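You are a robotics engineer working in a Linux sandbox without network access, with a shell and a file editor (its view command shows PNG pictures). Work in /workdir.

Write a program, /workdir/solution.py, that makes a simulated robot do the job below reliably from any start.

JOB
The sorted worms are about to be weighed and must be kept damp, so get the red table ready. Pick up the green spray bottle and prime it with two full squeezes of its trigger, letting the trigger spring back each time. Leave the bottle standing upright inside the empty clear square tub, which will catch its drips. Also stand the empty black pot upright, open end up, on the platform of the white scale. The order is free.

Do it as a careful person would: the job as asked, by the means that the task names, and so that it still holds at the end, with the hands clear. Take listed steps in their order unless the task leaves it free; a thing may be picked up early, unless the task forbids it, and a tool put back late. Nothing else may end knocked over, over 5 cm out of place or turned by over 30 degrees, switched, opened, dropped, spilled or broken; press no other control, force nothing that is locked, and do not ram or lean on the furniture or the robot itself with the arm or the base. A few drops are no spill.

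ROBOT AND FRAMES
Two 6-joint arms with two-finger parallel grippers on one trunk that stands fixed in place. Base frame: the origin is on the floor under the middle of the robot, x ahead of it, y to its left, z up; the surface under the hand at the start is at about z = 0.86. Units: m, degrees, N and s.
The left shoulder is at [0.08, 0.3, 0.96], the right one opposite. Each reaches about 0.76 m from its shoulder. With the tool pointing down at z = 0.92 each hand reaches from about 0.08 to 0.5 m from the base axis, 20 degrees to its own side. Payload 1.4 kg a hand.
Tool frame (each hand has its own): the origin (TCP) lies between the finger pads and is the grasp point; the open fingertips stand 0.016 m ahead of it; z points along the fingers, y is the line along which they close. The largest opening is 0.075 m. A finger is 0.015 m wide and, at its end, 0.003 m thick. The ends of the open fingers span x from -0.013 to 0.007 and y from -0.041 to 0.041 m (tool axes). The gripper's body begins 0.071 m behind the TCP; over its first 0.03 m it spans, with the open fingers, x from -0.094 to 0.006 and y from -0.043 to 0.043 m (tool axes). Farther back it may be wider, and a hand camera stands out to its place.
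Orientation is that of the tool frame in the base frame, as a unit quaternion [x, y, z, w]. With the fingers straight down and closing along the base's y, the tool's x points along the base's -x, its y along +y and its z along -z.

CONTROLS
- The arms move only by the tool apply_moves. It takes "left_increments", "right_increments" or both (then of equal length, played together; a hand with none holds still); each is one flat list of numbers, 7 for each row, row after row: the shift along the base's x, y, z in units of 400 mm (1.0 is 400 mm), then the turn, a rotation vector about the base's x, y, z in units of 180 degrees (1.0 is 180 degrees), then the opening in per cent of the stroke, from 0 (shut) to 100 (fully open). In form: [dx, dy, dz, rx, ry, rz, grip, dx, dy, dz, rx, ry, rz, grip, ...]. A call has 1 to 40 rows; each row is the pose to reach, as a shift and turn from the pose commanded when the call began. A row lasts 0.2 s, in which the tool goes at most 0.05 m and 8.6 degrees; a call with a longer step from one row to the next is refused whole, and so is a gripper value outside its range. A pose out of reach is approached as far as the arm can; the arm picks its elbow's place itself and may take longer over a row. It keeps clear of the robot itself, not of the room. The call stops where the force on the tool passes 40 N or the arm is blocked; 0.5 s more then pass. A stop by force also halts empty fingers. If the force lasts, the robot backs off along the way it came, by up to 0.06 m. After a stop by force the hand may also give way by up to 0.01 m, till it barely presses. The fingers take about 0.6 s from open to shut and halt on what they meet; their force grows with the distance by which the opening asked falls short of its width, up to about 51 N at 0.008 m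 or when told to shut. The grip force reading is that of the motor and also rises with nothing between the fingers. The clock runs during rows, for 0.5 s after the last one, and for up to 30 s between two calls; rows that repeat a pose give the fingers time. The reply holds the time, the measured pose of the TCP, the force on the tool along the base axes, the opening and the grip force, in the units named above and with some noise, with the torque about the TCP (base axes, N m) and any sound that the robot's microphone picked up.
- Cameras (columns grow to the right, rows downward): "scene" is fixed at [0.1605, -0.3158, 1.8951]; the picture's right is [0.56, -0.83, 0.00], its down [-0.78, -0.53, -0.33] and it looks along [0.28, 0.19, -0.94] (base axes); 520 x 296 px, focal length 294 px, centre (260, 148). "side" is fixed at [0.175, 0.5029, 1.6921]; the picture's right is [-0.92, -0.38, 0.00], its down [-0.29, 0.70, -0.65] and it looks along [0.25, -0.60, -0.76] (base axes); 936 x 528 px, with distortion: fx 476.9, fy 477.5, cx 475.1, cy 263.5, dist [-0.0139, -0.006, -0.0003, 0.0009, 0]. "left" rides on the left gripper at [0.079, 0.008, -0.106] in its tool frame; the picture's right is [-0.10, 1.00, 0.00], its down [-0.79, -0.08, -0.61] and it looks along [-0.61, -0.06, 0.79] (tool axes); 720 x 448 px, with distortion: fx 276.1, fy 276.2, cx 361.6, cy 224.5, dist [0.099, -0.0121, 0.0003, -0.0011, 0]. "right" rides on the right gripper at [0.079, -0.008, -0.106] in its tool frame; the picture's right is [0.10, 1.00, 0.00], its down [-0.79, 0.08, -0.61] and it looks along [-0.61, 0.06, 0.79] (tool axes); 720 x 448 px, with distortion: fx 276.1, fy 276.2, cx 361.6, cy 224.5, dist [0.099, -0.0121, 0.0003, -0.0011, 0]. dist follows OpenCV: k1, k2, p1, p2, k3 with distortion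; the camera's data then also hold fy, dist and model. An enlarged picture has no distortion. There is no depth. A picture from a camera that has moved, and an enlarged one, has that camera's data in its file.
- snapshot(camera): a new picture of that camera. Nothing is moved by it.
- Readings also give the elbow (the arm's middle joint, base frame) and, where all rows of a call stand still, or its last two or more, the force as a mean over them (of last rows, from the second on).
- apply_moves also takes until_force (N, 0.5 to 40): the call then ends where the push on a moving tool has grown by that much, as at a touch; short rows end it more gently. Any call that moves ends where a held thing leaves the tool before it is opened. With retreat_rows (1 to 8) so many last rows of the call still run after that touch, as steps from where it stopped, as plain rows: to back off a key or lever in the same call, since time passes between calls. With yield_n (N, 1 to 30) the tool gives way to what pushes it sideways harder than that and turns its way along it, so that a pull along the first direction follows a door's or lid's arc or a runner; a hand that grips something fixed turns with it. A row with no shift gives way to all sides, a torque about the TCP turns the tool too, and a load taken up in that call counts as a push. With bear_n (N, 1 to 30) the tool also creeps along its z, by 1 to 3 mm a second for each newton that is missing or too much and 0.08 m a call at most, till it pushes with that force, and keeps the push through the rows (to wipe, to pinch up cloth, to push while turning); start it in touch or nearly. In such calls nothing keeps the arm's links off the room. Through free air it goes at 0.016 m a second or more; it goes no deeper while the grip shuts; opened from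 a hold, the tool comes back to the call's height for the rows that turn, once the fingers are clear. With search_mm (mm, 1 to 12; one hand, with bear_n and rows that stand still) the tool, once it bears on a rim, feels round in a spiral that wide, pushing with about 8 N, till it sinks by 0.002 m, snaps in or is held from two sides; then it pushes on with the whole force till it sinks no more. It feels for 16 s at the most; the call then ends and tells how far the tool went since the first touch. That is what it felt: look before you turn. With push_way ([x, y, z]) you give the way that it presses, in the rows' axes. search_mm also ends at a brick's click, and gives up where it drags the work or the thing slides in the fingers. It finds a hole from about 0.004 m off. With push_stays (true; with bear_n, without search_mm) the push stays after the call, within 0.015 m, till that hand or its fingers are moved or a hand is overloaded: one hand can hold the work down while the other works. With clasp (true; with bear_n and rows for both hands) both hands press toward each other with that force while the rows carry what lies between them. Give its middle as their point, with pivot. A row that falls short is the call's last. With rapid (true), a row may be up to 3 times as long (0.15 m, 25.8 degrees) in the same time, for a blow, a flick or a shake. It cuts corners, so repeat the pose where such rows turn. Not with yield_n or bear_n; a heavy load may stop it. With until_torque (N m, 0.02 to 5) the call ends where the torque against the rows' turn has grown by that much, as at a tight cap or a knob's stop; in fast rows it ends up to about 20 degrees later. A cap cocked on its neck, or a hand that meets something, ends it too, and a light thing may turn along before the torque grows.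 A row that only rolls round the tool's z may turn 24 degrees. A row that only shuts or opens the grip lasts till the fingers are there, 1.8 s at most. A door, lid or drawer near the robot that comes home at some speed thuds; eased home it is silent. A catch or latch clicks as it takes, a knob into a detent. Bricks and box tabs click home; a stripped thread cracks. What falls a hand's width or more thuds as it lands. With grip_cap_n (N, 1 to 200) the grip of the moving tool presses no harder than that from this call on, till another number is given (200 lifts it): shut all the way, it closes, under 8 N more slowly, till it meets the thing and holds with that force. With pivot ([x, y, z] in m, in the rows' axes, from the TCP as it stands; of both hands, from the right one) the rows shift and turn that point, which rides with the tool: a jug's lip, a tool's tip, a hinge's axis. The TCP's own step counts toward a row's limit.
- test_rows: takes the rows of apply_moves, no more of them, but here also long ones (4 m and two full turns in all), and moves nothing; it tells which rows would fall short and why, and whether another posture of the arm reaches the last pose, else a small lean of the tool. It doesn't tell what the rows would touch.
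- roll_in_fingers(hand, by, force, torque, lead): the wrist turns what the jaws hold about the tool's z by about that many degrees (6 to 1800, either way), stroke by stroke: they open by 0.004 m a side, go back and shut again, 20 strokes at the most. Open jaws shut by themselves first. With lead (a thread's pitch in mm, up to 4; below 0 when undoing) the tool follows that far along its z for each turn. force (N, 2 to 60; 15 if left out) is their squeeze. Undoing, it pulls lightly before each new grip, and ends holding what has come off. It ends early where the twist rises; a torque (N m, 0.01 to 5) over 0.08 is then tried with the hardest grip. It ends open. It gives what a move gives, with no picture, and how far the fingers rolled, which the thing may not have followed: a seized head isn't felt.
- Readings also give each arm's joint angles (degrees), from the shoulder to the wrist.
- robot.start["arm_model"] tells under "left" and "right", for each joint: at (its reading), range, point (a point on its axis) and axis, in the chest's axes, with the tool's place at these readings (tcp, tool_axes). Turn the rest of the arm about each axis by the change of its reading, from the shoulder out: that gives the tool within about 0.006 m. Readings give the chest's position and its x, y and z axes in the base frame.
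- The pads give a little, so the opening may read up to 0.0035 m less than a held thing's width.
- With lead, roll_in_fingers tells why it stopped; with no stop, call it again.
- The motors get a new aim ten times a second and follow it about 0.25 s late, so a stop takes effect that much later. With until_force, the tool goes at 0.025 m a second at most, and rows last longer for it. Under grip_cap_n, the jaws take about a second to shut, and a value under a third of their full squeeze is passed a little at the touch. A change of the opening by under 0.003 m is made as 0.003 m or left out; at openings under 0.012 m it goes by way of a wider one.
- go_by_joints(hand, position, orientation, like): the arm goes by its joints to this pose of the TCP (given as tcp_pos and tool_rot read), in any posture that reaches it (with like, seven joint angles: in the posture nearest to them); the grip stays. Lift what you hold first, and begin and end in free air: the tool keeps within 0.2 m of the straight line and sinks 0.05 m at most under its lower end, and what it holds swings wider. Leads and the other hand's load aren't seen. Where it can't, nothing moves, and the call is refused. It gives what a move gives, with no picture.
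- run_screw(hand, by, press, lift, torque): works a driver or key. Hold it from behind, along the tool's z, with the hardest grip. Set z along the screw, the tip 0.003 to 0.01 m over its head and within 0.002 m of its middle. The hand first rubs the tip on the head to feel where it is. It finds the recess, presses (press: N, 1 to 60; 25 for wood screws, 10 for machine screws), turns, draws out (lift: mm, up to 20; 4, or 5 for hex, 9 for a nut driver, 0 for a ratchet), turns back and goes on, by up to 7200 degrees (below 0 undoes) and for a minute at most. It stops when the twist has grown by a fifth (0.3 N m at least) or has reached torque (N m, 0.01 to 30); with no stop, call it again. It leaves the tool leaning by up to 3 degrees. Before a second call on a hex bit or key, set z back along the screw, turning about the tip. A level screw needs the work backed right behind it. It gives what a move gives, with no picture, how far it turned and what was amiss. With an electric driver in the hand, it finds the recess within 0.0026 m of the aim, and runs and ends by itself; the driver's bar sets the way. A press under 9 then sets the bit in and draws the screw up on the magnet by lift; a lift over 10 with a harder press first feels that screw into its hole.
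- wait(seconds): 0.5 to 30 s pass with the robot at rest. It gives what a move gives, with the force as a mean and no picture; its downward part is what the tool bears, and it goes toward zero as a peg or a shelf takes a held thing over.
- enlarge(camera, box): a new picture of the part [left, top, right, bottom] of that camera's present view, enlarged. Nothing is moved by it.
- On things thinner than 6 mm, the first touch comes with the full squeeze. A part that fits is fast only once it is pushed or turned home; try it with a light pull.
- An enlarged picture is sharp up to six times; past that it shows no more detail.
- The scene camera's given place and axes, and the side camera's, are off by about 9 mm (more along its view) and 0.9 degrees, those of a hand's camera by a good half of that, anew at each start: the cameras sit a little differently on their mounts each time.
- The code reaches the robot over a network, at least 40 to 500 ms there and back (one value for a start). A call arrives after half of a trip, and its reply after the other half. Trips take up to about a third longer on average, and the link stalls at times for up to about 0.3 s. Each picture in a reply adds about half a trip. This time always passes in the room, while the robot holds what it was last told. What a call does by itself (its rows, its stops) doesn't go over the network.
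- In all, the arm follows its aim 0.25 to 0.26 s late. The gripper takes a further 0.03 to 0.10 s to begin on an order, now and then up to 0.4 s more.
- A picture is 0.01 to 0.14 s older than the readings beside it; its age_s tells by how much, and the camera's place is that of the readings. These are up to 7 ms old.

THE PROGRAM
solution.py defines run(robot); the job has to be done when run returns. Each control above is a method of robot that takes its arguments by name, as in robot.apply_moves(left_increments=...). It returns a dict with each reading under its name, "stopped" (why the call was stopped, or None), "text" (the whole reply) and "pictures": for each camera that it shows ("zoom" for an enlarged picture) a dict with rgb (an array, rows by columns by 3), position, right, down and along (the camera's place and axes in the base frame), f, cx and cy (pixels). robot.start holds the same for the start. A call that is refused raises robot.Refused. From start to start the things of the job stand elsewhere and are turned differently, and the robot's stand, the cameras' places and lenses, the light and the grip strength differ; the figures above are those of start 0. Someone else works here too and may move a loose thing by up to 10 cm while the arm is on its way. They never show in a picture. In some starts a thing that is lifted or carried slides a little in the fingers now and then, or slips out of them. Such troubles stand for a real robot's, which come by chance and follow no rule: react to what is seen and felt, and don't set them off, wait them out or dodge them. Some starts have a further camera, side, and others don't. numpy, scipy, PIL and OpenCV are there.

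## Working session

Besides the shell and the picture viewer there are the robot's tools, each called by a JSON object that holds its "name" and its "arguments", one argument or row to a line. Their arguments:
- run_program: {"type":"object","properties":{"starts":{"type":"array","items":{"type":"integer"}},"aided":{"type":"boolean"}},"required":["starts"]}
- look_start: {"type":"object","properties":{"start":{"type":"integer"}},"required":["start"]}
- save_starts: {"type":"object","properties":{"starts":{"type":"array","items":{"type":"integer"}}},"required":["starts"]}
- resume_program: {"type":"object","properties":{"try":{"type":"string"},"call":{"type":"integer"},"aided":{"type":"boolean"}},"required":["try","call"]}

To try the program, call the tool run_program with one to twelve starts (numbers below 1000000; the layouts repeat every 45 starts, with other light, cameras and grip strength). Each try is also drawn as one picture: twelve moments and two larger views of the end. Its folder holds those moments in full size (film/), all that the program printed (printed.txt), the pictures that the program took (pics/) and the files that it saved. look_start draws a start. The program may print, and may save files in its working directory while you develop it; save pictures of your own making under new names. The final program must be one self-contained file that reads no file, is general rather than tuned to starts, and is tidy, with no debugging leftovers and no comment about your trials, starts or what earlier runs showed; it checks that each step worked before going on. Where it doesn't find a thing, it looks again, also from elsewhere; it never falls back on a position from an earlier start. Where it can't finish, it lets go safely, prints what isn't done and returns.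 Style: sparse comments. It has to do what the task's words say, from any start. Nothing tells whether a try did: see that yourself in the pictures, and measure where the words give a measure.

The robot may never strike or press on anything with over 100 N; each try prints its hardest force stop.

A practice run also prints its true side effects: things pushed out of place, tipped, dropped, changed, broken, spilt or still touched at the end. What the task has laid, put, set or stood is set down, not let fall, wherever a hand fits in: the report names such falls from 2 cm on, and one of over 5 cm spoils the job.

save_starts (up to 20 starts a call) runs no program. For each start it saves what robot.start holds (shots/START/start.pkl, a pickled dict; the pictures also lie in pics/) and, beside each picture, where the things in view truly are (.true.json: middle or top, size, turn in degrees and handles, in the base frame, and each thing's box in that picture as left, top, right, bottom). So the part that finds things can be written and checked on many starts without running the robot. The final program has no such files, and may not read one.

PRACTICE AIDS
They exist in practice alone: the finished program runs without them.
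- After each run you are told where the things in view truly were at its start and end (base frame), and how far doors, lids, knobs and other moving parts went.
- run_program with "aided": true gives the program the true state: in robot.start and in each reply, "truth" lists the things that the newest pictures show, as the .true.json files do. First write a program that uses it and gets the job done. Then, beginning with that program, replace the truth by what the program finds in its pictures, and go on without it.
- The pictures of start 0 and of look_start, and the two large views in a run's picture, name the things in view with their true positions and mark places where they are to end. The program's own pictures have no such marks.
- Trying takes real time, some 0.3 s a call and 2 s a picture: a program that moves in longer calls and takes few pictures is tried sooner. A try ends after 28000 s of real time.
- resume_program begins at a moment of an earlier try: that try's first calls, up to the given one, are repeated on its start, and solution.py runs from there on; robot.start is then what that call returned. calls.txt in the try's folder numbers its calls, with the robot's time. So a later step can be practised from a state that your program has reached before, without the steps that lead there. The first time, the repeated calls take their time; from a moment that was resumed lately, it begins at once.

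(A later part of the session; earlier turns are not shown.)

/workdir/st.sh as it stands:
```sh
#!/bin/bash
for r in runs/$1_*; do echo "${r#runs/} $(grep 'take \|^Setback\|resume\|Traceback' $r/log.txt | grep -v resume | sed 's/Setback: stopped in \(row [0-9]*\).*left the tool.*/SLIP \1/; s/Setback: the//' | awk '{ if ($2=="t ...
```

{"name": "run_program", "arguments": {
  "starts": [7,8,9,10,11,12,13,14],
  "aided": true
}}

```text
start 7: the program ran to its end; ended at 194 s after 111 calls; force stops 0; side effects: none; picture: runs/040_start7/film.png
truly, at the start (base frame, m): water mister middle [0.571, -0.08, 0.972], turned 127.0 degrees; water mister trigger middle [0.589, -0.104, 1.04], turned to -0.0 degrees (shut 0.0, open 20.0); weigh tub top [0.374, -0.199, 0.864], turned -12.0 degrees; black pot middle [0.429, 0.246, 0.936], turned 49.0 degrees; scale platform top [0.628, 0.213, 0.889], turned 79.0 degrees; clear weighing tub middle [0.374, -0.199, 0.899], turned -12.0 degrees; scale middle [0.651, 0.209, 0.875], turned 79.0 degrees; tare key middle [0.734, 0.276, 0.882], slid to -0.0 (shut 0.0, open 0.002); scale power key middle [0.704, 0.117, 0.882], slid to -0.0 (shut 0.0, open 0.002)
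truly, at the end (base frame, m): water mister middle [0.571, -0.08, 0.972], turned 127.0 degrees; water mister trigger middle [0.589, -0.104, 1.04], turned to -0.0 degrees (shut 0.0, open 20.0); weigh tub top [0.374, -0.199, 0.864], turned -12.0 degrees; black pot middle [0.641, 0.211, 0.966], turned -103.0 degrees
truly, parts that move: water mister trigger turns from 0 (shut) to 20 (open) degrees: -0 at the start, -0 to -0 on the way, -0 at the end; tare key slides from 0 (shut) to 2 (open) mm: -0 at the start, -0 to -0 on the way, -0 at the end; scale power key slides from 0 (shut) to 2 (open) mm: -0 at the start, -0 to -0 on the way, -0 at the end; small lamp turns from -30 (shut) to 30 (open) degrees: 0 at the start, 0 to 0 on the way, 0 at the end
The job is done.

start 8: the program ran to its end; ended at 152 s after 103 calls; force stops 0; side effects: none; picture: runs/040_start8/film.png
truly, at the start (base frame, m): water mister middle [0.816, -0.102, 0.972], turned 152.0 degrees; water mister trigger middle [0.843, -0.116, 1.04], turned to -0.0 degrees (shut 0.0, open 20.0); weigh tub top [0.555, -0.378, 0.864], turned 115.0 degrees; black pot middle [0.583, 0.282, 0.936], turned -131.0 degrees; scale platform top [0.553, -0.055, 0.889], turned -123.0 degrees; tare key middle [0.432, -0.072, 0.882], slid to -0.0 (shut 0.0, open 0.002); clear weighing tub middle [0.555, -0.378, 0.899], turned 115.0 degrees; scale power key middle [0.521, 0.064, 0.882], slid to -0.0 (shut 0.0, open 0.002); scale middle [0.533, -0.042, 0.875], turned -123.0 degrees
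truly, at the end (base frame, m): water mister middle [0.816, -0.102, 0.972], turned 152.0 degrees; water mister trigger middle [0.843, -0.116, 1.04], turned to -0.0 degrees (shut 0.0, open 20.0); weigh tub top [0.555, -0.378, 0.864], turned 115.0 degrees; black pot middle [0.553, -0.053, 0.966], turned 165.0 degrees
truly, parts that move: water mister trigger turns from 0 (shut) to 20 (open) degrees: -0 at the start, -0 to -0 on the way, -0 at the end; tare key slides from 0 (shut) to 2 (open) mm: -0 at the start, -0 to -0 on the way, -0 at the end; scale power key slides from 0 (shut) to 2 (open) mm: -0 at the start, -0 to -0 on the way, -0 at the end
The job is done.

start 9: the program ran to its end; ended at 498 s after 384 calls; force stops 0; side effects: black pot is still touched; picture: runs/040_start9/film.png
truly, at the start (base frame, m): water mister middle [0.7, 0.139, 0.972], turned -170.0 degrees; water mister trigger middle [0.731, 0.144, 1.04], turned to -0.0 degrees (shut 0.0, open 20.0); weigh tub top [0.377, -0.141, 0.864], turned 36.0 degrees; black pot middle [0.391, 0.546, 0.936], turned 175.0 degrees; scale platform top [0.621, 0.366, 0.889], turned 170.0 degrees; clear weighing tub middle [0.377, -0.141, 0.899], turned 36.0 degrees; tare key middle [0.557, 0.471, 0.882], slid to -0.0 (shut 0.0, open 0.002); scale middle [0.625, 0.389, 0.875], turned 170.0 degrees
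truly, at the end (base frame, m): water mister middle [0.7, 0.139, 0.972], turned -170.0 degrees; water mister trigger middle [0.731, 0.144, 1.04], turned to -0.0 degrees (shut 0.0, open 20.0); weigh tub top [0.377, -0.141, 0.864], turned 36.0 degrees; black pot middle [0.221, 0.285, 0.792], turned 39.0 degrees; scale platform top [0.621, 0.366, 0.889], turned 170.0 degrees
truly, parts that move: water mister trigger turns from 0 (shut) to 20 (open) degrees: -0 at the start, -0 to -0 on the way, -0 at the end; tare key slides from 0 (shut) to 2 (open) mm: -0 at the start, -0 to -0 on the way, -0 at the end
Not done: stand the pot on the scale

start 10: the program ran to its end; ended at 146 s after 103 calls; force stops 0; side effects: none; picture: runs/040_start10/film.png
truly, at the start (base frame, m): water mister middle [0.641, -0.054, 0.972], turned -101.0 degrees; water mister trigger middle [0.647, -0.024, 1.04], turned to -0.0 degrees (shut 0.0, open 20.0); weigh tub top [0.497, -0.251, 0.864], turned -66.0 degrees; black pot middle [0.491, 0.338, 0.936], turned 159.0 degrees; scale platform top [0.466, 0.079, 0.889], turned -126.0 degrees; scale power key middle [0.438, 0.198, 0.882], slid to -0.0 (shut 0.0, open 0.002); tare key middle [0.344, 0.067, 0.882], slid to -0.0 (shut 0.0, open 0.002); clear weighing tub middle [0.497, -0.251, 0.899], turned -66.0 degrees; scale middle [0.447, 0.093, 0.875], turned -126.0 degrees
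truly, at the end (base frame, m): water mister middle [0.641, -0.054, 0.972], turned -101.0 degrees; water mister trigger middle [0.647, -0.024, 1.04], turned to -0.0 degrees (shut 0.0, open 20.0); weigh tub top [0.497, -0.251, 0.864], turned -66.0 degrees; black pot middle [0.468, 0.07, 0.966], turned 105.0 degrees; scale platform top [0.466, 0.079, 0.889], turned -126.0 degrees
truly, parts that move: water mister trigger turns from 0 (shut) to 20 (open) degrees: -0 at the start, -0 to -0 on the way, -0 at the end; scale power key slides from 0 (shut) to 2 (open) mm: -0 at the start, -0 to -0 on the way, -0 at the end; tare key slides from 0 (shut) to 2 (open) mm: -0 at the start, -0 to -0 on the way, -0 at the end
The job is done.

start 11: the program ran to its end; ended at 164 s after 102 calls; force stops 0; side effects: none; picture: runs/040_start11/film.png
truly, at the start (base frame, m): water mister middle [0.563, -0.086, 0.972], turned 87.0 degrees; water mister trigger middle [0.561, -0.117, 1.04], turned to -0.0 degrees (shut 0.0, open 20.0); weigh tub top [0.46, -0.277, 0.864], turned -27.0 degrees; black pot middle [0.518, 0.409, 0.936], turned -170.0 degrees; scale platform top [0.595, 0.142, 0.889], turned 1.0 degrees; clear weighing tub middle [0.46, -0.277, 0.899], turned -27.0 degrees; scale power key middle [0.515, 0.049, 0.882], slid to -0.0 (shut 0.0, open 0.002); scale middle [0.595, 0.119, 0.875], turned 1.0 degrees
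truly, at the end (base frame, m): water mister middle [0.563, -0.086, 0.972], turned 87.0 degrees; water mister trigger middle [0.561, -0.117, 1.04], turned to -0.0 degrees (shut 0.0, open 20.0); weigh tub top [0.46, -0.277, 0.864], turned -27.0 degrees; black pot middle [0.598, 0.14, 0.966], turned 109.0 degrees
truly, parts that move: water mister trigger turns from 0 (shut) to 20 (open) degrees: -0 at the start, -0 to -0 on the way, -0 at the end; scale power key slides from 0 (shut) to 2 (open) mm: -0 at the start, -0 to -0 on the way, -0 at the end; tare key slides from 0 (shut) to 2 (open) mm: -0 at the start, -0 to -0 on the way, -0 at the end
The job is done.

start 12: the program ran to its end; ended at 201 s after 155 calls; force stops 0; side effects: none; picture: runs/040_start12/film.png
truly, at the start (base frame, m): water mister middle [0.74, -0.225, 0.972], turned 173.0 degrees; water mister trigger middle [0.771, -0.229, 1.04], turned to -0.0 degrees (shut 0.0, open 20.0); weigh tub top [0.455, -0.407, 0.864], turned -31.0 degrees; black pot middle [0.448, 0.197, 0.936], turned -10.0 degrees; scale platform top [0.671, 0.046, 0.889], turned 67.0 degrees; clear weighing tub middle [0.455, -0.407, 0.899], turned -31.0 degrees; scale power key middle [0.724, -0.065, 0.882], slid to -0.0 (shut 0.0, open 0.002); scale middle [0.693, 0.036, 0.875], turned 67.0 degrees
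truly, at the end (base frame, m): water mister middle [0.74, -0.225, 0.972], turned 173.0 degrees; water mister trigger middle [0.771, -0.229, 1.04], turned to -0.0 degrees (shut 0.0, open 20.0); weigh tub top [0.455, -0.407, 0.864], turned -31.0 degrees; black pot middle [0.678, 0.033, 0.966], turned -130.0 degrees
truly, parts that move: water mister trigger turns from 0 (shut) to 20 (open) degrees: -0 at the start, -0 to -0 on the way, -0 at the end; scale power key slides from 0 (shut) to 2 (open) mm: -0 at the start, -0 to -0 on the way, -0 at the end; tare key slides from 0 (shut) to 2 (open) mm: -0 at the start, -0 to -0 on the way, -0 at the end
The job is done.

start 13: the program ran to its end; ended at 134 s after 108 calls; force stops 0; side effects: none; picture: runs/040_start13/film.png
truly, at the start (base frame, m): water mister middle [0.674, -0.111, 0.972], turned 20.0 degrees; water mister trigger middle [0.645, -0.121, 1.04], turned to -0.0 degrees (shut 0.0, open 20.0); weigh tub top [0.476, -0.274, 0.864], turned 80.0 degrees; black pot middle [0.589, 0.328, 0.936], turned 27.0 degrees; scale platform top [0.537, 0.112, 0.889], turned 8.0 degrees; clear weighing tub middle [0.476, -0.274, 0.899], turned 80.0 degrees; scale middle [0.541, 0.089, 0.875], turned 8.0 degrees; scale power key middle [0.47, 0.01, 0.882], slid to -0.0 (shut 0.0, open 0.002); tare key middle [0.63, 0.032, 0.882], slid to -0.0 (shut 0.0, open 0.002)
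truly, at the end (base frame, m): water mister middle [0.674, -0.111, 0.972], turned 20.0 degrees; water mister trigger middle [0.645, -0.121, 1.04], turned to -0.0 degrees (shut 0.0, open 20.0); weigh tub top [0.476, -0.274, 0.864], turned 80.0 degrees; black pot middle [0.546, 0.102, 0.966], turned 29.0 degrees
truly, parts that move: water mister trigger turns from 0 (shut) to 20 (open) degrees: -0 at the start, -0 to -0 on the way, -0 at the end; scale power key slides from 0 (shut) to 2 (open) mm: -0 at the start, -0 to -0 on the way, -0 at the end; tare key slides from 0 (shut) to 2 (open) mm: -0 at the start, -0 to -0 on the way, -0 at the end
The job is done.

start 14: the program ran to its end; ended at 136 s after 88 calls; force stops 0; side effects: black pot is still touched; picture: runs/040_start14/film.png
truly, at the start (base frame, m): water mister middle [0.64, -0.11, 0.972], turned 169.0 degrees; water mister trigger middle [0.67, -0.115, 1.04], turned to -0.0 degrees (shut 0.0, open 20.0); weigh tub top [0.44, -0.305, 0.864], turned 71.0 degrees; black pot middle [0.341, 0.209, 0.936], turned 2.0 degrees; scale platform top [0.643, 0.096, 0.889], turned -22.0 degrees; clear weighing tub middle [0.44, -0.305, 0.899], turned 71.0 degrees; scale middle [0.634, 0.073, 0.875], turned -22.0 degrees; tare key middle [0.683, -0.021, 0.882], slid to -0.0 (shut 0.0, open 0.002)
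truly, at the end (base frame, m): water mister middle [0.64, -0.11, 0.972], turned 169.0 degrees; water mister trigger middle [0.67, -0.115, 1.04], turned to -0.0 degrees (shut 0.0, open 20.0); weigh tub top [0.44, -0.305, 0.864], turned 71.0 degrees; black pot middle [0.221, 0.022, 0.792], turned -167.0 degrees; scale platform top [0.643, 0.096, 0.889], turned -22.0 degrees
truly, parts that move: water mister trigger turns from 0 (shut) to 20 (open) degrees: -0 at the start, -0 to -0 on the way, -0 at the end; tare key slides from 0 (shut) to 2 (open) mm: -0 at the start, -0 to -0 on the way, -0 at the end; small lamp turns from -30 (shut) to 30 (open) degrees: 0 at the start, 0 to 0 on the way, 0 at the end; scale power key slides from 0 (shut) to 2 (open) mm: -0 at the start, -0 to -0 on the way, -0 at the end
Not done: stand the pot on the scale
```

```bash
cd /workdir && ls && cp -r src src_040 && wc -l src/* && ./st.sh 040
```

```text
b1.py
build.py
c1.py
c2.py
data.py
dev.py
e1.py
e2.py
e3.py
e35.py
e36.py
e37.py
e38.py
e4.py
f1.py
f2.py
f3.py
final_037.py
g1.py
g2.py
g3.py
h1.py
h2.py
h3.py
j1.py
k1.py
kin.py
l.sh
m.py
mont.py
mot.py
mp.py
mv.py
p0.txt
p1.py
p1.txt
p2.py
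p3.py
par.sh
pics
pt1.py
pt2.py
pv.py
q1.py
runs
shots
solution.py
src
src_025
src_029
src_031
src_032
src_033
src_034
src_035
src_037
st.sh
start0
sub.py
summ.py
t.py
t0.py
t1.py
t2.py
util.py
v1.py
view
x1.py
x_blind.py
x_noside.py
x_topple.py
   86 src/a_geo.py
  224 src/b_vis.py
   68 src/c_shapes.py
  359 src/d_arm.py
  206 src/e_plan.py
  126 src/f_eyes.py
  393 src/g_job.py
   50 src/z_debug.py
 1512 total
040_start10 lp14,a0 [Setback: toppled on purpose] lp14,a60  | The job is done.
040_start11 lp14,a0 [Setback: toppled on purpose] lp14,a-60  | The job is done.
040_start12 lp14,a0 [Setback: toppled on purpose] lp14,a-90 [ left camera does not see the pot where it was] lp14,a-75 [  OUT OF REACH ["left hand out of reach, approached as far a]  | The job is done.
040_start13 lp14,a0 [SLIP row 9] lp14,a15  | The job is done.
040_start14 lp14,a0 [Setback: toppled on purpose]  | Not done: stand the pot on the
040_start7 lp14,a0 [Setback: toppled on purpose] lp14,a45  | The job is done.
040_start8 lp14,a0 [Setback: toppled on purpose] rp14,a75  | The job is done.
040_start9 lp14,a45 [Setback: toppled on purpose] [ right camera does not see the pot where it was] [ right camera does not see the pot where it was] [ right camera does not see the pot where it was] [ right camera does not see the pot where it was] [Setback: no grasp of the pot is in reach] [Setback: no grasp of the pot is in reach] [ right camera does not see the pot where it was] [Setback: no grasp of the pot is in reach] [ right camera does not see the pot where it was] [Setback: no grasp of the pot is in reach] [Setback: no grasp of the pot is in reach]  | Not done: stand the pot on the
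```

```bash
cd /workdir && cat src/g_job.py
```

```text
# ---------------------------------------------------------------- the job

# held: the thing's true place in the tool frame; seen: the place that the hand's camera gives it; origin: where it stood.
Load = namedtuple('Load', 'arm name grasp held seen origin')


class Job:
    def __init__(self, robot):
        self.robot = robot
        self.left, self.right = self.arms = Arm(robot, 'left'), Arm(robot, 'right')
        self.left.partner, self.right.partner = self.right, self.left
        self.lookouts = [Lookout(robot, camera) for camera in ('scene', 'side') if camera in robot.start['pictures']]
        self.where, self.sightings, self.lost, self.slipped = {}, {}, set(NAMES), set()
        self.squeezes, self.load = 0, None
        for name in NAMES:
            rough = [Sighting(*found, lookout) for lookout in self.lookouts
                     for found in lookout.candidates(name, *WORKSPACE, TABLE)[:1] if found[1] > THINGS[name].match]
            if rough:
                self.where[name] = agreed(rough)

    def observe(self, *names, anchor=None, lookouts=None):
        """Finds things anew, in agreement with an anchor thing whose place a hand knows; gives those not seen."""
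        found = {name: [] for name in names}
        for lookout in lookouts or self.lookouts:
            lookout.refresh()
            if anchor:
                lookout.align(anchor, self.where[anchor])
            for name in names:
                sighting = self.seek(lookout, name)
                if sighting:
                    found[name].append(sighting)
                    lookout.last[name] = sighting
        self.sightings.update({name: found[name] for name in names if found[name]})
        self.where.update({name: agreed(sightings) for name, sightings in self.sightings.items()})
        DBG('observe', self.where, {k: len(v) for k, v in found.items()})
        return {name for name in names if not found[name]}

    def seek(self, lookout, name):
        """A sighting of a thing; far from its last place only a clear one counts."""
        covers = self.covers(name)
        if name in self.lost:
            return lookout.find(name, covers)
        last = self.where[name]
        near = lookout.find(name, covers, last, self.level(name, last), self.load is not None)
        far = None if near else lookout.find(name, covers)
        return far if far and far.match > THINGS[name].match + 0.2 else near

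    def seek_fallen_pot(self):
        """Takes the pot to lie on its side if that fits the pictures clearly better."""
        upright, near = ([], None) if 'pot' in self.lost else (self.sightings['pot'], self.where['pot'])
        found = filter(None, (lookout.find('fallen pot', (), near) for lookout in self.lookouts))
        fallen = [sighting._replace(pose=sighting.pose @ LYING) for sighting in found]
        if max(map(second, fallen), default=0) > max(map(second, upright), default=0) + 0.1:
            self.sightings['pot'], self.where['pot'] = fallen, agreed(fallen)
            self.lost.discard('pot')
        DBG('fallen', [s.match for s in fallen], [s.match for s in upright])

    def covers(self, name):
        """What may hide a thing or be taken for it: other things, and the arm that holds one."""
        others = {'scale': ('bottle', 'pot', 'tub'), 'tub': ('bottle', 'pot')}.get(name, ())
        covers = [(apply(self.where[other], THINGS[other].shape.points), 0.008) for other in others if other not in self.lost]
        if self.load:
            arm = self.load.arm
            bones = arm.skeleton(arm.joints(arm.pose)[0])
            hand = np.vstack([bones[2:], apply(arm.pose, HAND_BALLS[:, :3])])
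            covers += [(bones[:2], 0.04), (bones[1:3], 0.04), (hand, 0.025)]
        return covers

    def survey(self):
        """Finds all things; what the fixed cameras miss is sought with the hands' cameras."""
        self.lost = self.observe(*NAMES)
        if 'pot' in self.lost | self.slipped:
            self.seek_fallen_pot()
        for name, support in (('bottle', 'tub'), ('pot', 'scale')):
            if name not in self.lost and self.level(name, self.where[name]) > TABLE:
                self.lost.discard(support)
        for arm in self.arms:
            for swing in (-35, -5, 25):
                if self.lost:
                    arm.travel(arm.stance(swing, 0.17, 60), obstacles(self.where))
                    self.lost = self.observe(*self.lost, lookouts=[Lookout(self.robot, arm.hand)])
            self.park(arm)

    def level(self, name, T):
        """The height at which a thing would stand at T."""
        if name == 'pot' and 'scale' in self.where and apart(T, self.where['scale']) < 0.1:
            return TABLE + PLATFORM[2]
        if name == 'bottle' and 'tub' in self.where and apart(T, self.where['tub']) < 0.08:
            return TABLE + TUB_FLOOR
        return TABLE

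    def upright(self, name, T, pivot):
        """A standing thing's pose without the lean that a hand's camera gives it."""
        if on_side(T):
            return T
        T = about(pivot, from_rotvec(np.cross(T[:3, 2], UP))) @ T
        return standing(*T[:2, 3], bearing(T[:, 0]), self.level(name, T))

    def sight(self, arm, name, grasp, spread):
        T = track(arm.look(), name, self.where[name], spread, grasp.pose[:3, 3])
        if T is None:
            raise Setback(f'the {arm.hand} camera does not see the {name} where it was')
        self.sightings.pop(name, None)
        self.where[name] = T
        return T

    def first_look(self, arm, name, grasp):
        """Looks at a thing from a safe distance, from about where the hand will come; gives the pose seen."""
        T, blocks = self.where[name] @ grasp.pose, obstacles(self.where)
        middle, points = self.where[name][:3, 3], apply(self.where[name], THINGS[name].shape.points)
        off, options = wrap(heading_of(T) - bearing(middle - arm.base)), []
        changes = itertools.product((0, 0.25, 0.5, 1), (-0.03, 0, 0.03, 0.06), (0, 0.04, 0.08), (0, 12, 24, 36))
        for ease, closer, higher, dip in changes:
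            P = about(middle, spin('z', -ease * off)) @ stand_off(T, grasp, (grasp.far[0] - closer, grasp.far[1] + higher))
            P = P @ frame(R=spin('y', dip))
            if arm.room(P) > 4:
                tight = 5 * ramp(arm.gap(P, blocks), 0.055, 0.01) + 6 * ramp(arm.sees(P, points), 0.9, 0.1)
                options.append((ease + 15 * abs(closer) + 8 * higher + dip / 40 + tight, P))
        if not options:
            raise Setback(f'no place from which to look at the {name}')
        arm.travel(by_cost(options)[0][1], blocks)
        seen = self.sight(arm, name, grasp, FAR)
        self.where[name] = self.upright(name, seen, (seen @ grasp.pose)[:3, 3])
        self.observe(anchor=name)
        return seen

    def approach(self, arm, name, grasp, seen):
        """Brings the open hand close before a thing that its camera has seen."""
        arm.grip = 100 * grasp.opening / STROKE
        arm.travel(stand_off(seen @ grasp.pose, grasp), obstacles(self.where))
        self.where[name] = seen
        for _ in range(3):
            near = stand_off(self.sight(arm, name, grasp, NEAR) @ grasp.pose, grasp)
            strayed = norm(offset(arm.pose, near)[:3])
            arm.settle(near, 0.003)
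            if strayed < 0.02:
                break

    def close_in(self, arm, name, grasp):
        """Brings the open fingers round a thing, guided by the hand's camera."""
        arm.at_work = grasp
        for _ in range(4):
            arm.settle(self.where[name] @ grasp.pose)
            error = offset(arm.pose, self.sight(arm, name, grasp, CLOSE) @ grasp.pose)
            DBG('grasp error', error[:3] * 1000, np.degrees(error[3:]))
            if norm(error[:3]) < 0.0035:
                return
        if norm(error[:3]) > 0.007:
            raise Setback(f'the {arm.hand} hand does not get to its place on the {name}')

    def take(self, name, choose):
        """Grasps a thing in the way that choose gives as (cost, arm, grasp), asking again after a first look."""
        arm = None
        for _ in range(4):
            looker, (_, arm, grasp) = arm, choose()
            if arm is None:
                if looker:
                    raise Setback(f'no grasp of the {name} is in reach')
                arm, grasp = nearest_grasp(self.arms, self.where[name], GRASPS[name])
            if arm is looker:
                break
            if looker:
                self.park(looker)
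            with arm.attempt(self.where[name] @ grasp.pose):
                seen = self.first_look(arm, name, grasp)
        DBG('take', name, arm.hand, grasp)
        with arm.attempt(self.where[name] @ grasp.pose):
            self.approach(arm, name, grasp, seen)
            self.close_in(arm, name, grasp)
            seen = self.where[name]
            origin = self.upright(name, seen, arm.pose[:3, 3])
            self.load = Load(arm, name, grasp, inv(arm.pose) @ origin, inv(arm.pose) @ seen, origin)
            arm.set_grip(0)
            DBG('shut', arm.opening)
            self.check_load()
        arm.load = placed(self.load.held, THINGS[name].balls)

    def check_load(self):
        """Looks at what the hand holds and takes note if it has slid."""
        arm, name, grasp, held, seen, _ = self.load
        if arm.opening < grasp.width[0]:
            arm.unload()
            raise Setback(f'the {name} is not in the hand')
        T = track(arm.look(), name, arm.pose @ seen, HELD, inv(seen)[:3, 3])
        if arm.opening > grasp.width[1] or T is None:
            raise Setback(f'the {name} is not held well')
        now = inv(arm.pose) @ T
        DBG('load', arm.opening, (inv(seen)[:3, 3] - inv(now)[:3, 3]) * 1000, np.degrees(offset(arm.pose @ seen, T)[3:]))
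        self.load = self.load._replace(held=now @ inv(seen) @ held, seen=now)
        self.where[name] = arm.pose @ self.load.held

    def slide(self, T):
        """Draws the load over the table with most of its weight taken, and tells whether there was a way for that."""
        arm, name = self.load[:2]
        goal, blocks = T @ inv(self.load.held), obstacles(self.where, name)
        if not arm.route(arm.goal, goal, blocks, arm.load, level=True):
            return False
        arm.travel(goal, blocks, weight=0.65 * THINGS[name].weight, level=True)
        self.check_load()
        return True

    def carry(self, T):
        arm, name = self.load[:2]
        arm.travel(T @ inv(self.load.held), obstacles(self.where, name), weight=THINGS[name].weight)
        self.where[name] = arm.pose @ self.load.held

    def hold_at(self, T, within):
        """Trims the load's place to a pose close by, and gives the distance left."""
        arm, name = self.load[:2]
        left = arm.settle(T @ inv(self.load.held), within)
        self.where[name] = arm.pose @ self.load.held
        return left

    def best_target(self, targets, sliding=False):
        arm, name, grasp, held = self.load[:4]
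        yaw = bearing(self.where[name][:, 0])
        options = by_cost((cost + 0.003 * abs(wrap(bearing(T[:, 0]) - yaw)), T) for cost, T in targets)
        target = best_place(arm, name, grasp, held, self.where, options, sliding)[1]
        if target is None:
            arm.misses.append(arm.pose)
            raise Setback(f'no place in reach for the {name}')
        return target

    def put_on(self, support, targets, above):
        """Carries the load over the best of targets(), sees that the support is still there, and sets it down."""
        name = self.load.name
        self.observe(support, anchor=name)
        for _ in range(4):
            target = self.best_target(targets())
            self.carry(shifted(target, above * UP))
            self.check_load()
            if name == 'bottle' and any(lookout.confirms(support, self.covers(support)) for lookout in self.lookouts):
                break
            self.observe(support, anchor=name)
            hovering, target = target, self.best_target(targets())
            if apart(hovering, target) < 0.035:
                break
        self.hold_at(shifted(target, above * UP), 0.006)
        self.put_down(target)

    def put_down(self, T):
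        arm, name = self.load[:2]
        if self.where[name][2, 3] > T[2, 3] + 0.02 and self.hold_at(shifted(T, 0.02 * UP), 0.004) > 0.025:
            raise Setback(f'the {name} does not come down')
        arm.lower(T @ inv(self.load.held))
        self.where[name], self.load = T, None
        self.slipped.discard(name)
        self.withdraw(arm)

    def park(self, arm, others=NO_BALLS):
        if arm.goal is not arm.home:
            if not arm.calibrated or arm.route(arm.goal, arm.home, obstacles(self.where), others=others) is None:
                arm.rise(obstacles(self.where))
            arm.travel(arm.home, obstacles(self.where), others)
            DBG('parked', arm.hand, offset(arm.aim, arm.pose)[:3] * 1000)
            if norm(offset(arm.aim, arm.pose)[:3]) > 0.02:
                arm.resume()
        if not arm.calibrated:
            arm.calibrate()

    def withdraw(self, arm, others=NO_BALLS):
        """Opens the hand, backs it away from its work and parks it."""
        if arm.at_work:
            grasp, arm.at_work = arm.at_work, None
            arm.set_grip(grasp.opening)
            arm.unload()
            DBG('let go', offset(arm.goal, arm.pose)[:3] * 1000)
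            arm.play([stand_off(arm.goal, grasp)])
        arm.grip = 100
        self.park(arm, others)

    def free_hands(self):
        """Parks both hands; what is held is set down first, where it is or on a free spot."""
        if self.load and not len(self.load.arm.load):
            self.slipped.add(self.load.name)
            self.load = None
        holder = self.load and self.load.arm
        for arm in self.arms:
            if arm is not holder:
                self.withdraw(arm, holder.balls(holder.pose) if holder else NO_BALLS)
        if holder:
            name = self.load.name
            T = self.where[name] = holder.pose @ self.load.held
            target = self.load.origin if on_side(T) else standing(*T[:2, 3], bearing(T[:, 0]), self.level(name, T))
            if T[2, 3] > target[2, 3] + 0.015:
                target = self.load.origin
                with suppress(Setback):
                    target = self.best_target([(cost, standing(x, y, yaw)) for cost, x, y in free_spots(self.where, name)
                                               for yaw in range(0, 360, 15)])
                self.carry(shifted(target, 0.03 * UP))
            self.put_down(target)

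    def turn_bottle(self):
        """Slides and turns the bottle toward where the right hand can take its head from behind."""
        self.observe('scale', 'tub', anchor='bottle')
        target = self.best_target(turning_targets(self.right, self.where), sliding=True)
        self.load.arm.misses.append(self.load.arm.pose)  # so that a turn that gains nothing is not repeated
        if not self.slide(target):
            self.carry(shifted(target, 0.03 * UP))
            self.check_load()
        self.put_down(target)

    def prime(self):
        """Holds the bottle up with the right hand and works its trigger with the left."""
        left, right = self.arms
        self.observe('scale', 'tub', anchor='bottle')
        _, T, pinch = priming_place(left, right, self.load.held, self.where)
        if T is None:
            raise Setback('no place where both hands reach the bottle')
        self.slide(standing(*T[:2, 3], bearing(T[:, 0])))
        self.carry(T)
        self.check_load()
        self.hold_at(T, 0.006)
        others = right.balls(right.pose)
        left.travel(stand_off(self.where['bottle'] @ pinch.pose, pinch, pinch.far), obstacles(self.where), others)
        left.settle(stand_off(self.sight(left, 'bottle', pinch, FAR) @ pinch.pose, pinch, (0.045, 0)), 0.003)
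        self.sight(left, 'bottle', pinch, NEAR)
        while self.squeezes < 2:
            self.close_in(left, 'bottle', pinch)
            clicked = 'click' in left.set_grip(0)['text']
            DBG('squeezed', left.opening, clicked)
            full = clicked or pinch.width[0] < left.opening < pinch.width[1]
            self.squeezes += full
            left.set_grip(STROKE)
            if not full:
                raise Setback('the trigger did not go all the way')
        self.withdraw(left, others)
        self.check_load()

    def bottle_grasp(self):
        """The right hand's hold for priming if that is easy, else a grasp with which to turn the bottle."""
        holds = ways_to_take([self.right], self.where, 'bottle', HOLDS)
        if holds and holds[0][0] < (2.5 if self.right.goal is self.right.home else 3.5):
            return holds[0]
        return best_transfer(self.arms, self.where, 'bottle', turning_targets(self.right, self.where), True)

    def tend_bottle(self):
        self.take('bottle', self.bottle_grasp)
        if self.load.arm is self.left or not any(self.load.grasp is hold for hold in HOLDS):
            self.turn_bottle()
            return
        if self.squeezes < 2:
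            self.prime()
        self.put_on('tub', lambda: tub_targets(self.where), TUB_HEIGHT + 0.025)

    def right_pot(self):
        """Lifts the pot from its side and turns it upright in the air."""
        arm, held = self.load.arm, self.load.held
        self.carry(shifted(self.where['pot'], 0.11 * UP))
        upright = (frame(arm.goal[:3, 3], spin('z', yaw) @ held[:3, :3].T) for yaw in range(0, 360, 15))
        self.carry(max(upright, key=arm.room) @ held)

    def tend_pot(self):
        self.take('pot', lambda: best_transfer(self.arms, self.where, 'pot', platform_targets(self.where), False))
        if on_side(self.where['pot']):
            self.right_pot()
        else:
            self.carry(shifted(self.where['pot'], 0.035 * UP))
        self.check_load()
        self.put_on('scale', lambda: platform_targets(self.where), 0.038)

    def left_to_do(self):
        """(words, action) of each step that is not done; the action is None where its things were not found."""
        bottle, pot = (not self.lost & pair for pair in ({'bottle', 'tub'}, {'pot', 'scale'}))
        in_tub = bottle and self.level('bottle', self.where['bottle']) > TABLE
        off_centre = pot and abs(apply(inv(self.where['scale']), self.where['pot'][:3, 3]) - PLATFORM)
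        on_scale = pot and not on_side(self.where['pot']) and off_centre[0] < 0.052 and off_centre[1] < 0.022
        steps = [(self.squeezes >= 2, 'prime the bottle', self.tend_bottle if bottle else None),
                 (in_tub and 'bottle' not in self.slipped, 'stand the bottle in the tub', self.tend_bottle if bottle else None),
                 (on_scale and 'pot' not in self.slipped, 'stand the pot on the scale', self.tend_pot if pot else None)]
        return [(words, action) for done, words, action in steps if not done]


def run(robot):
    job, tries = Job(robot), Counter()
    for _ in range(30):
        try:
            job.free_hands()
            job.survey()
            action = next((action for _, action in job.left_to_do() if action and tries[action] < 12), None)
            if action is None:
                break
            tries[action] += 1
            action()
        except (Setback, robot.Refused) as setback:
            print('Setback:', setback)
    with suppress(Setback):
        job.free_hands()
    if job.lost:
        print('Not found:', ', '.join(sorted(job.lost)))
    undone = [words for words, _ in job.left_to_do()]
    print('Not done: ' + ', '.join(undone) if undone else 'The job is done.')
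```

```bash
cd /workdir && ls runs/040_start9 | head -30; grep -n 'Setback\|take\|fallen' runs/040_start9/log.txt | cut -c1-220 | head -70; cat runs/040_start9/printed.txt | tail -20 | cut -c1-200
```

```text
calls.txt
film
film.png
log.txt
moves.pkl
pics
printed.txt
solution.py
v001.pkl
v001_scene.jpg
v002.pkl
v002_scene.jpg
v003.pkl
v003_scene.jpg
v004.pkl
v004_scene.jpg
v005.pkl
v005_side.jpg
v006.pkl
v006_side.jpg
v007.pkl
v007_side.jpg
v008.pkl
v008_side.jpg
v009.pkl
v009_track.jpg
v010.pkl
v010_scene.jpg
v011.pkl
v011_side.jpg
23:41s take pot left z0.148 a45 p45
34:Setback: toppled on purpose
49:   #28 scene fallen pot 0.31 (0.692,-0.479,0.853 y-6 t0) d[ 1.3 -3.7 -6.3]
50:   #29 scene fallen pot 0.33 (0.705,-0.579,0.861 y-39 t0) d[0.1 1.4 1.1]
51:   #30 scene fallen pot 0.30 (0.666,-0.492,0.853 y-98 t0) d[ 8.  -6.3 -6.7]
52:   #31 side fallen pot 0.33 (0.853,-0.501,0.864 y-5 t0) d[6.7 0.8 3.2]
53:   #32 side fallen pot 0.36 (0.804,-0.500,0.858 y-11 t1) d[-0.2 -0.8 -2.1]
54:   #33 side fallen pot 0.27 (0.842,-0.584,0.850 y99 t0) d[-1.1 -9.7 -9.4]
55:89s fallen [] []
61:Setback: the right camera does not see the pot where it was
76:   #48 scene fallen pot 0.31 (0.692,-0.479,0.854 y-5 t0) d[ 1.9 -4.6 -6.1]
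77:   #49 scene fallen pot 0.30 (0.667,-0.494,0.851 y-97 t0) d[ 9.  -7.7 -9.2]
78:   #50 scene fallen pot 0.31 (0.682,-0.522,0.860 y-54 t0) d[3.1 1.6 0.1]
79:   #51 side fallen pot 0.33 (0.854,-0.499,0.864 y-5 t0) d[7.1 2.4 3.9]
80:   #52 side fallen pot 0.33 (0.824,-0.511,0.855 y133 t0) d[ 0.1 -4.  -5.2]
81:   #53 side fallen pot 0.38 (0.679,0.510,0.859 y161 t0) d[-0.8  1.5 -1.2]
82:122s fallen [] []
87:Setback: the right camera does not see the pot where it was
102:   #68 scene fallen pot 0.31 (0.698,-0.481,0.858 y9 t0) d[-3.1 -3.5 -2. ]
103:   #69 scene fallen pot 0.31 (0.684,-0.525,0.858 y-54 t0) d[ 4.   0.  -2.2]
104:   #70 scene fallen pot 0.29 (0.667,-0.495,0.851 y-97 t0) d[ 8.5 -9.2 -9.2]
105:   #71 side fallen pot 0.38 (0.846,-0.503,0.861 y173 t1) d[ 0.3 -0.9  0.9]
106:   #72 side fallen pot 0.35 (0.803,-0.501,0.857 y-11 t1) d[-1.4 -1.8 -3.1]
107:   #73 side fallen pot 0.37 (0.679,0.510,0.858 y161 t0) d[-0.4  1.4 -1.5]
108:155s fallen [] []
114:Setback: the right camera does not see the pot where it was
129:   #88 scene fallen pot 0.31 (0.691,-0.473,0.860 y-5 t0) d[2.  0.1 0.5]
130:   #89 scene fallen pot 0.30 (0.667,-0.494,0.850 y-96 t0) d[ 9.6 -8.  -9.7]
131:   #90 scene fallen pot 0.30 (0.685,-0.527,0.855 y-55 t0) d[ 5.4 -3.9 -4.5]
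132:   #91 side fallen pot 0.36 (0.846,-0.503,0.861 y173 t1) d[ 0.2 -0.9  0.9]
133:   #92 side fallen pot 0.34 (0.824,-0.511,0.855 y133 t0) d[ 0.  -3.3 -5. ]
134:   #93 side fallen pot 0.37 (0.680,0.510,0.859 y161 t0) d[-0.1  1.7 -0.9]
135:188s fallen [] []
140:Setback: the right camera does not see the pot where it was
155:   #108 scene fallen pot 0.30 (0.692,-0.476,0.857 y-5 t0) d[ 1.8 -2.  -3.1]
156:   #109 scene fallen pot 0.31 (0.667,-0.494,0.851 y-97 t0) d[ 8.9 -7.2 -8.7]
157:   #110 scene fallen pot 0.31 (0.685,-0.532,0.844 y121 t0) d[  6.   -6.  -15.9]
158:   #111 side fallen pot 0.36 (0.802,-0.504,0.856 y-11 t1) d[-1.8 -4.3 -4. ]
159:   #112 side fallen pot 0.32 (0.854,-0.495,0.866 y-5 t0) d[ 6.8 -1.3  5.8]
160:   #113 side fallen pot 0.37 (0.679,0.510,0.858 y161 t0) d[-1.4  1.6 -1.5]
161:222s fallen [] []
170:Setback: no grasp of the pot is in reach
185:   #130 scene fallen pot 0.32 (0.691,-0.478,0.854 y-6 t0) d[ 4.2 -4.7 -5.2]
186:   #131 scene fallen pot 0.32 (0.688,-0.530,0.857 y-55 t0) d[ 6.8 -6.2 -2.6]
187:   #132 scene fallen pot 0.32 (0.706,-0.580,0.860 y-39 t0) d[-0.6  1.2 -0.3]
188:   #133 side fallen pot 0.34 (0.853,-0.501,0.864 y-5 t0) d[6.6 1.2 3. ]
189:   #134 side fallen pot 0.35 (0.803,-0.502,0.857 y-11 t1) d[-1.  -2.5 -3.5]
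190:   #135 side fallen pot 0.37 (0.680,0.510,0.859 y161 t0) d[-0.1  1.8 -0.9]
191:258s fallen [] []
200:Setback: no grasp of the pot is in reach
215:   #152 scene fallen pot 0.30 (0.691,-0.475,0.858 y-5 t0) d[ 1.2 -1.2 -2.1]
216:   #153 scene fallen pot 0.31 (0.684,-0.527,0.855 y-56 t0) d[ 5.2 -3.  -4.7]
217:   #154 scene fallen pot 0.30 (0.735,-0.594,0.861 y-53 t0) d[3.7 3.  0.7]
218:   #155 side fallen pot 0.31 (0.853,-0.501,0.864 y-6 t0) d[6.  0.8 3. ]
219:   #156 side fallen pot 0.36 (0.803,-0.501,0.858 y-11 t1) d[-0.8 -1.8 -3. ]
220:   #157 side fallen pot 0.38 (0.679,0.510,0.858 y161 t0) d[-0.8  1.4 -1.5]
221:294s fallen [] []
226:Setback: the right camera does not see the pot where it was
241:   #172 scene fallen pot 0.31 (0.692,-0.476,0.859 y-7 t0) d[ 2.1 -2.4 -1. ]
242:   #173 scene fallen pot 0.30 (0.685,-0.529,0.847 y120 t0) d[  4.8  -5.4 -12.8]
243:   #174 scene fallen pot 0.30 (0.666,-0.494,0.853 y-98 t0) d[ 7.3 -7.6 -7.4]
244:   #175 side fallen pot 0.34 (0.846,-0.506,0.860 y173 t1) d[-0.5 -4.4 -0.3]
245:   #176 side fallen pot 0.35 (0.804,-0.498,0.859 y-11 t1) d[ 0.   1.2 -1.1]
246:   #177 side fallen pot 0.37 (0.679,0.510,0.858 y161 t0) d[-1.3  1.4 -1.8]
247:328s fallen [] []
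255:Setback: no grasp of the pot is in reach
270:   #194 scene fallen pot 0.30 (0.691,-0.475,0.859 y-7 t0) d[ 2.2 -2.6 -0.8]
271:   #195 scene fallen pot 0.31 (0.684,-0.524,0.859 y-54 t0) d[ 2.8 -0.4 -1. ]
272:   #196 scene fallen pot 0.30 (0.666,-0.494,0.853 y-97 t0) d[ 9.5 -8.5 -7.2]
273:   #197 side fallen pot 0.36 (0.846,-0.504,0.860 y173 t1) d[-0.3 -2.1  0. ]
Not done: stand the pot on the scale
```

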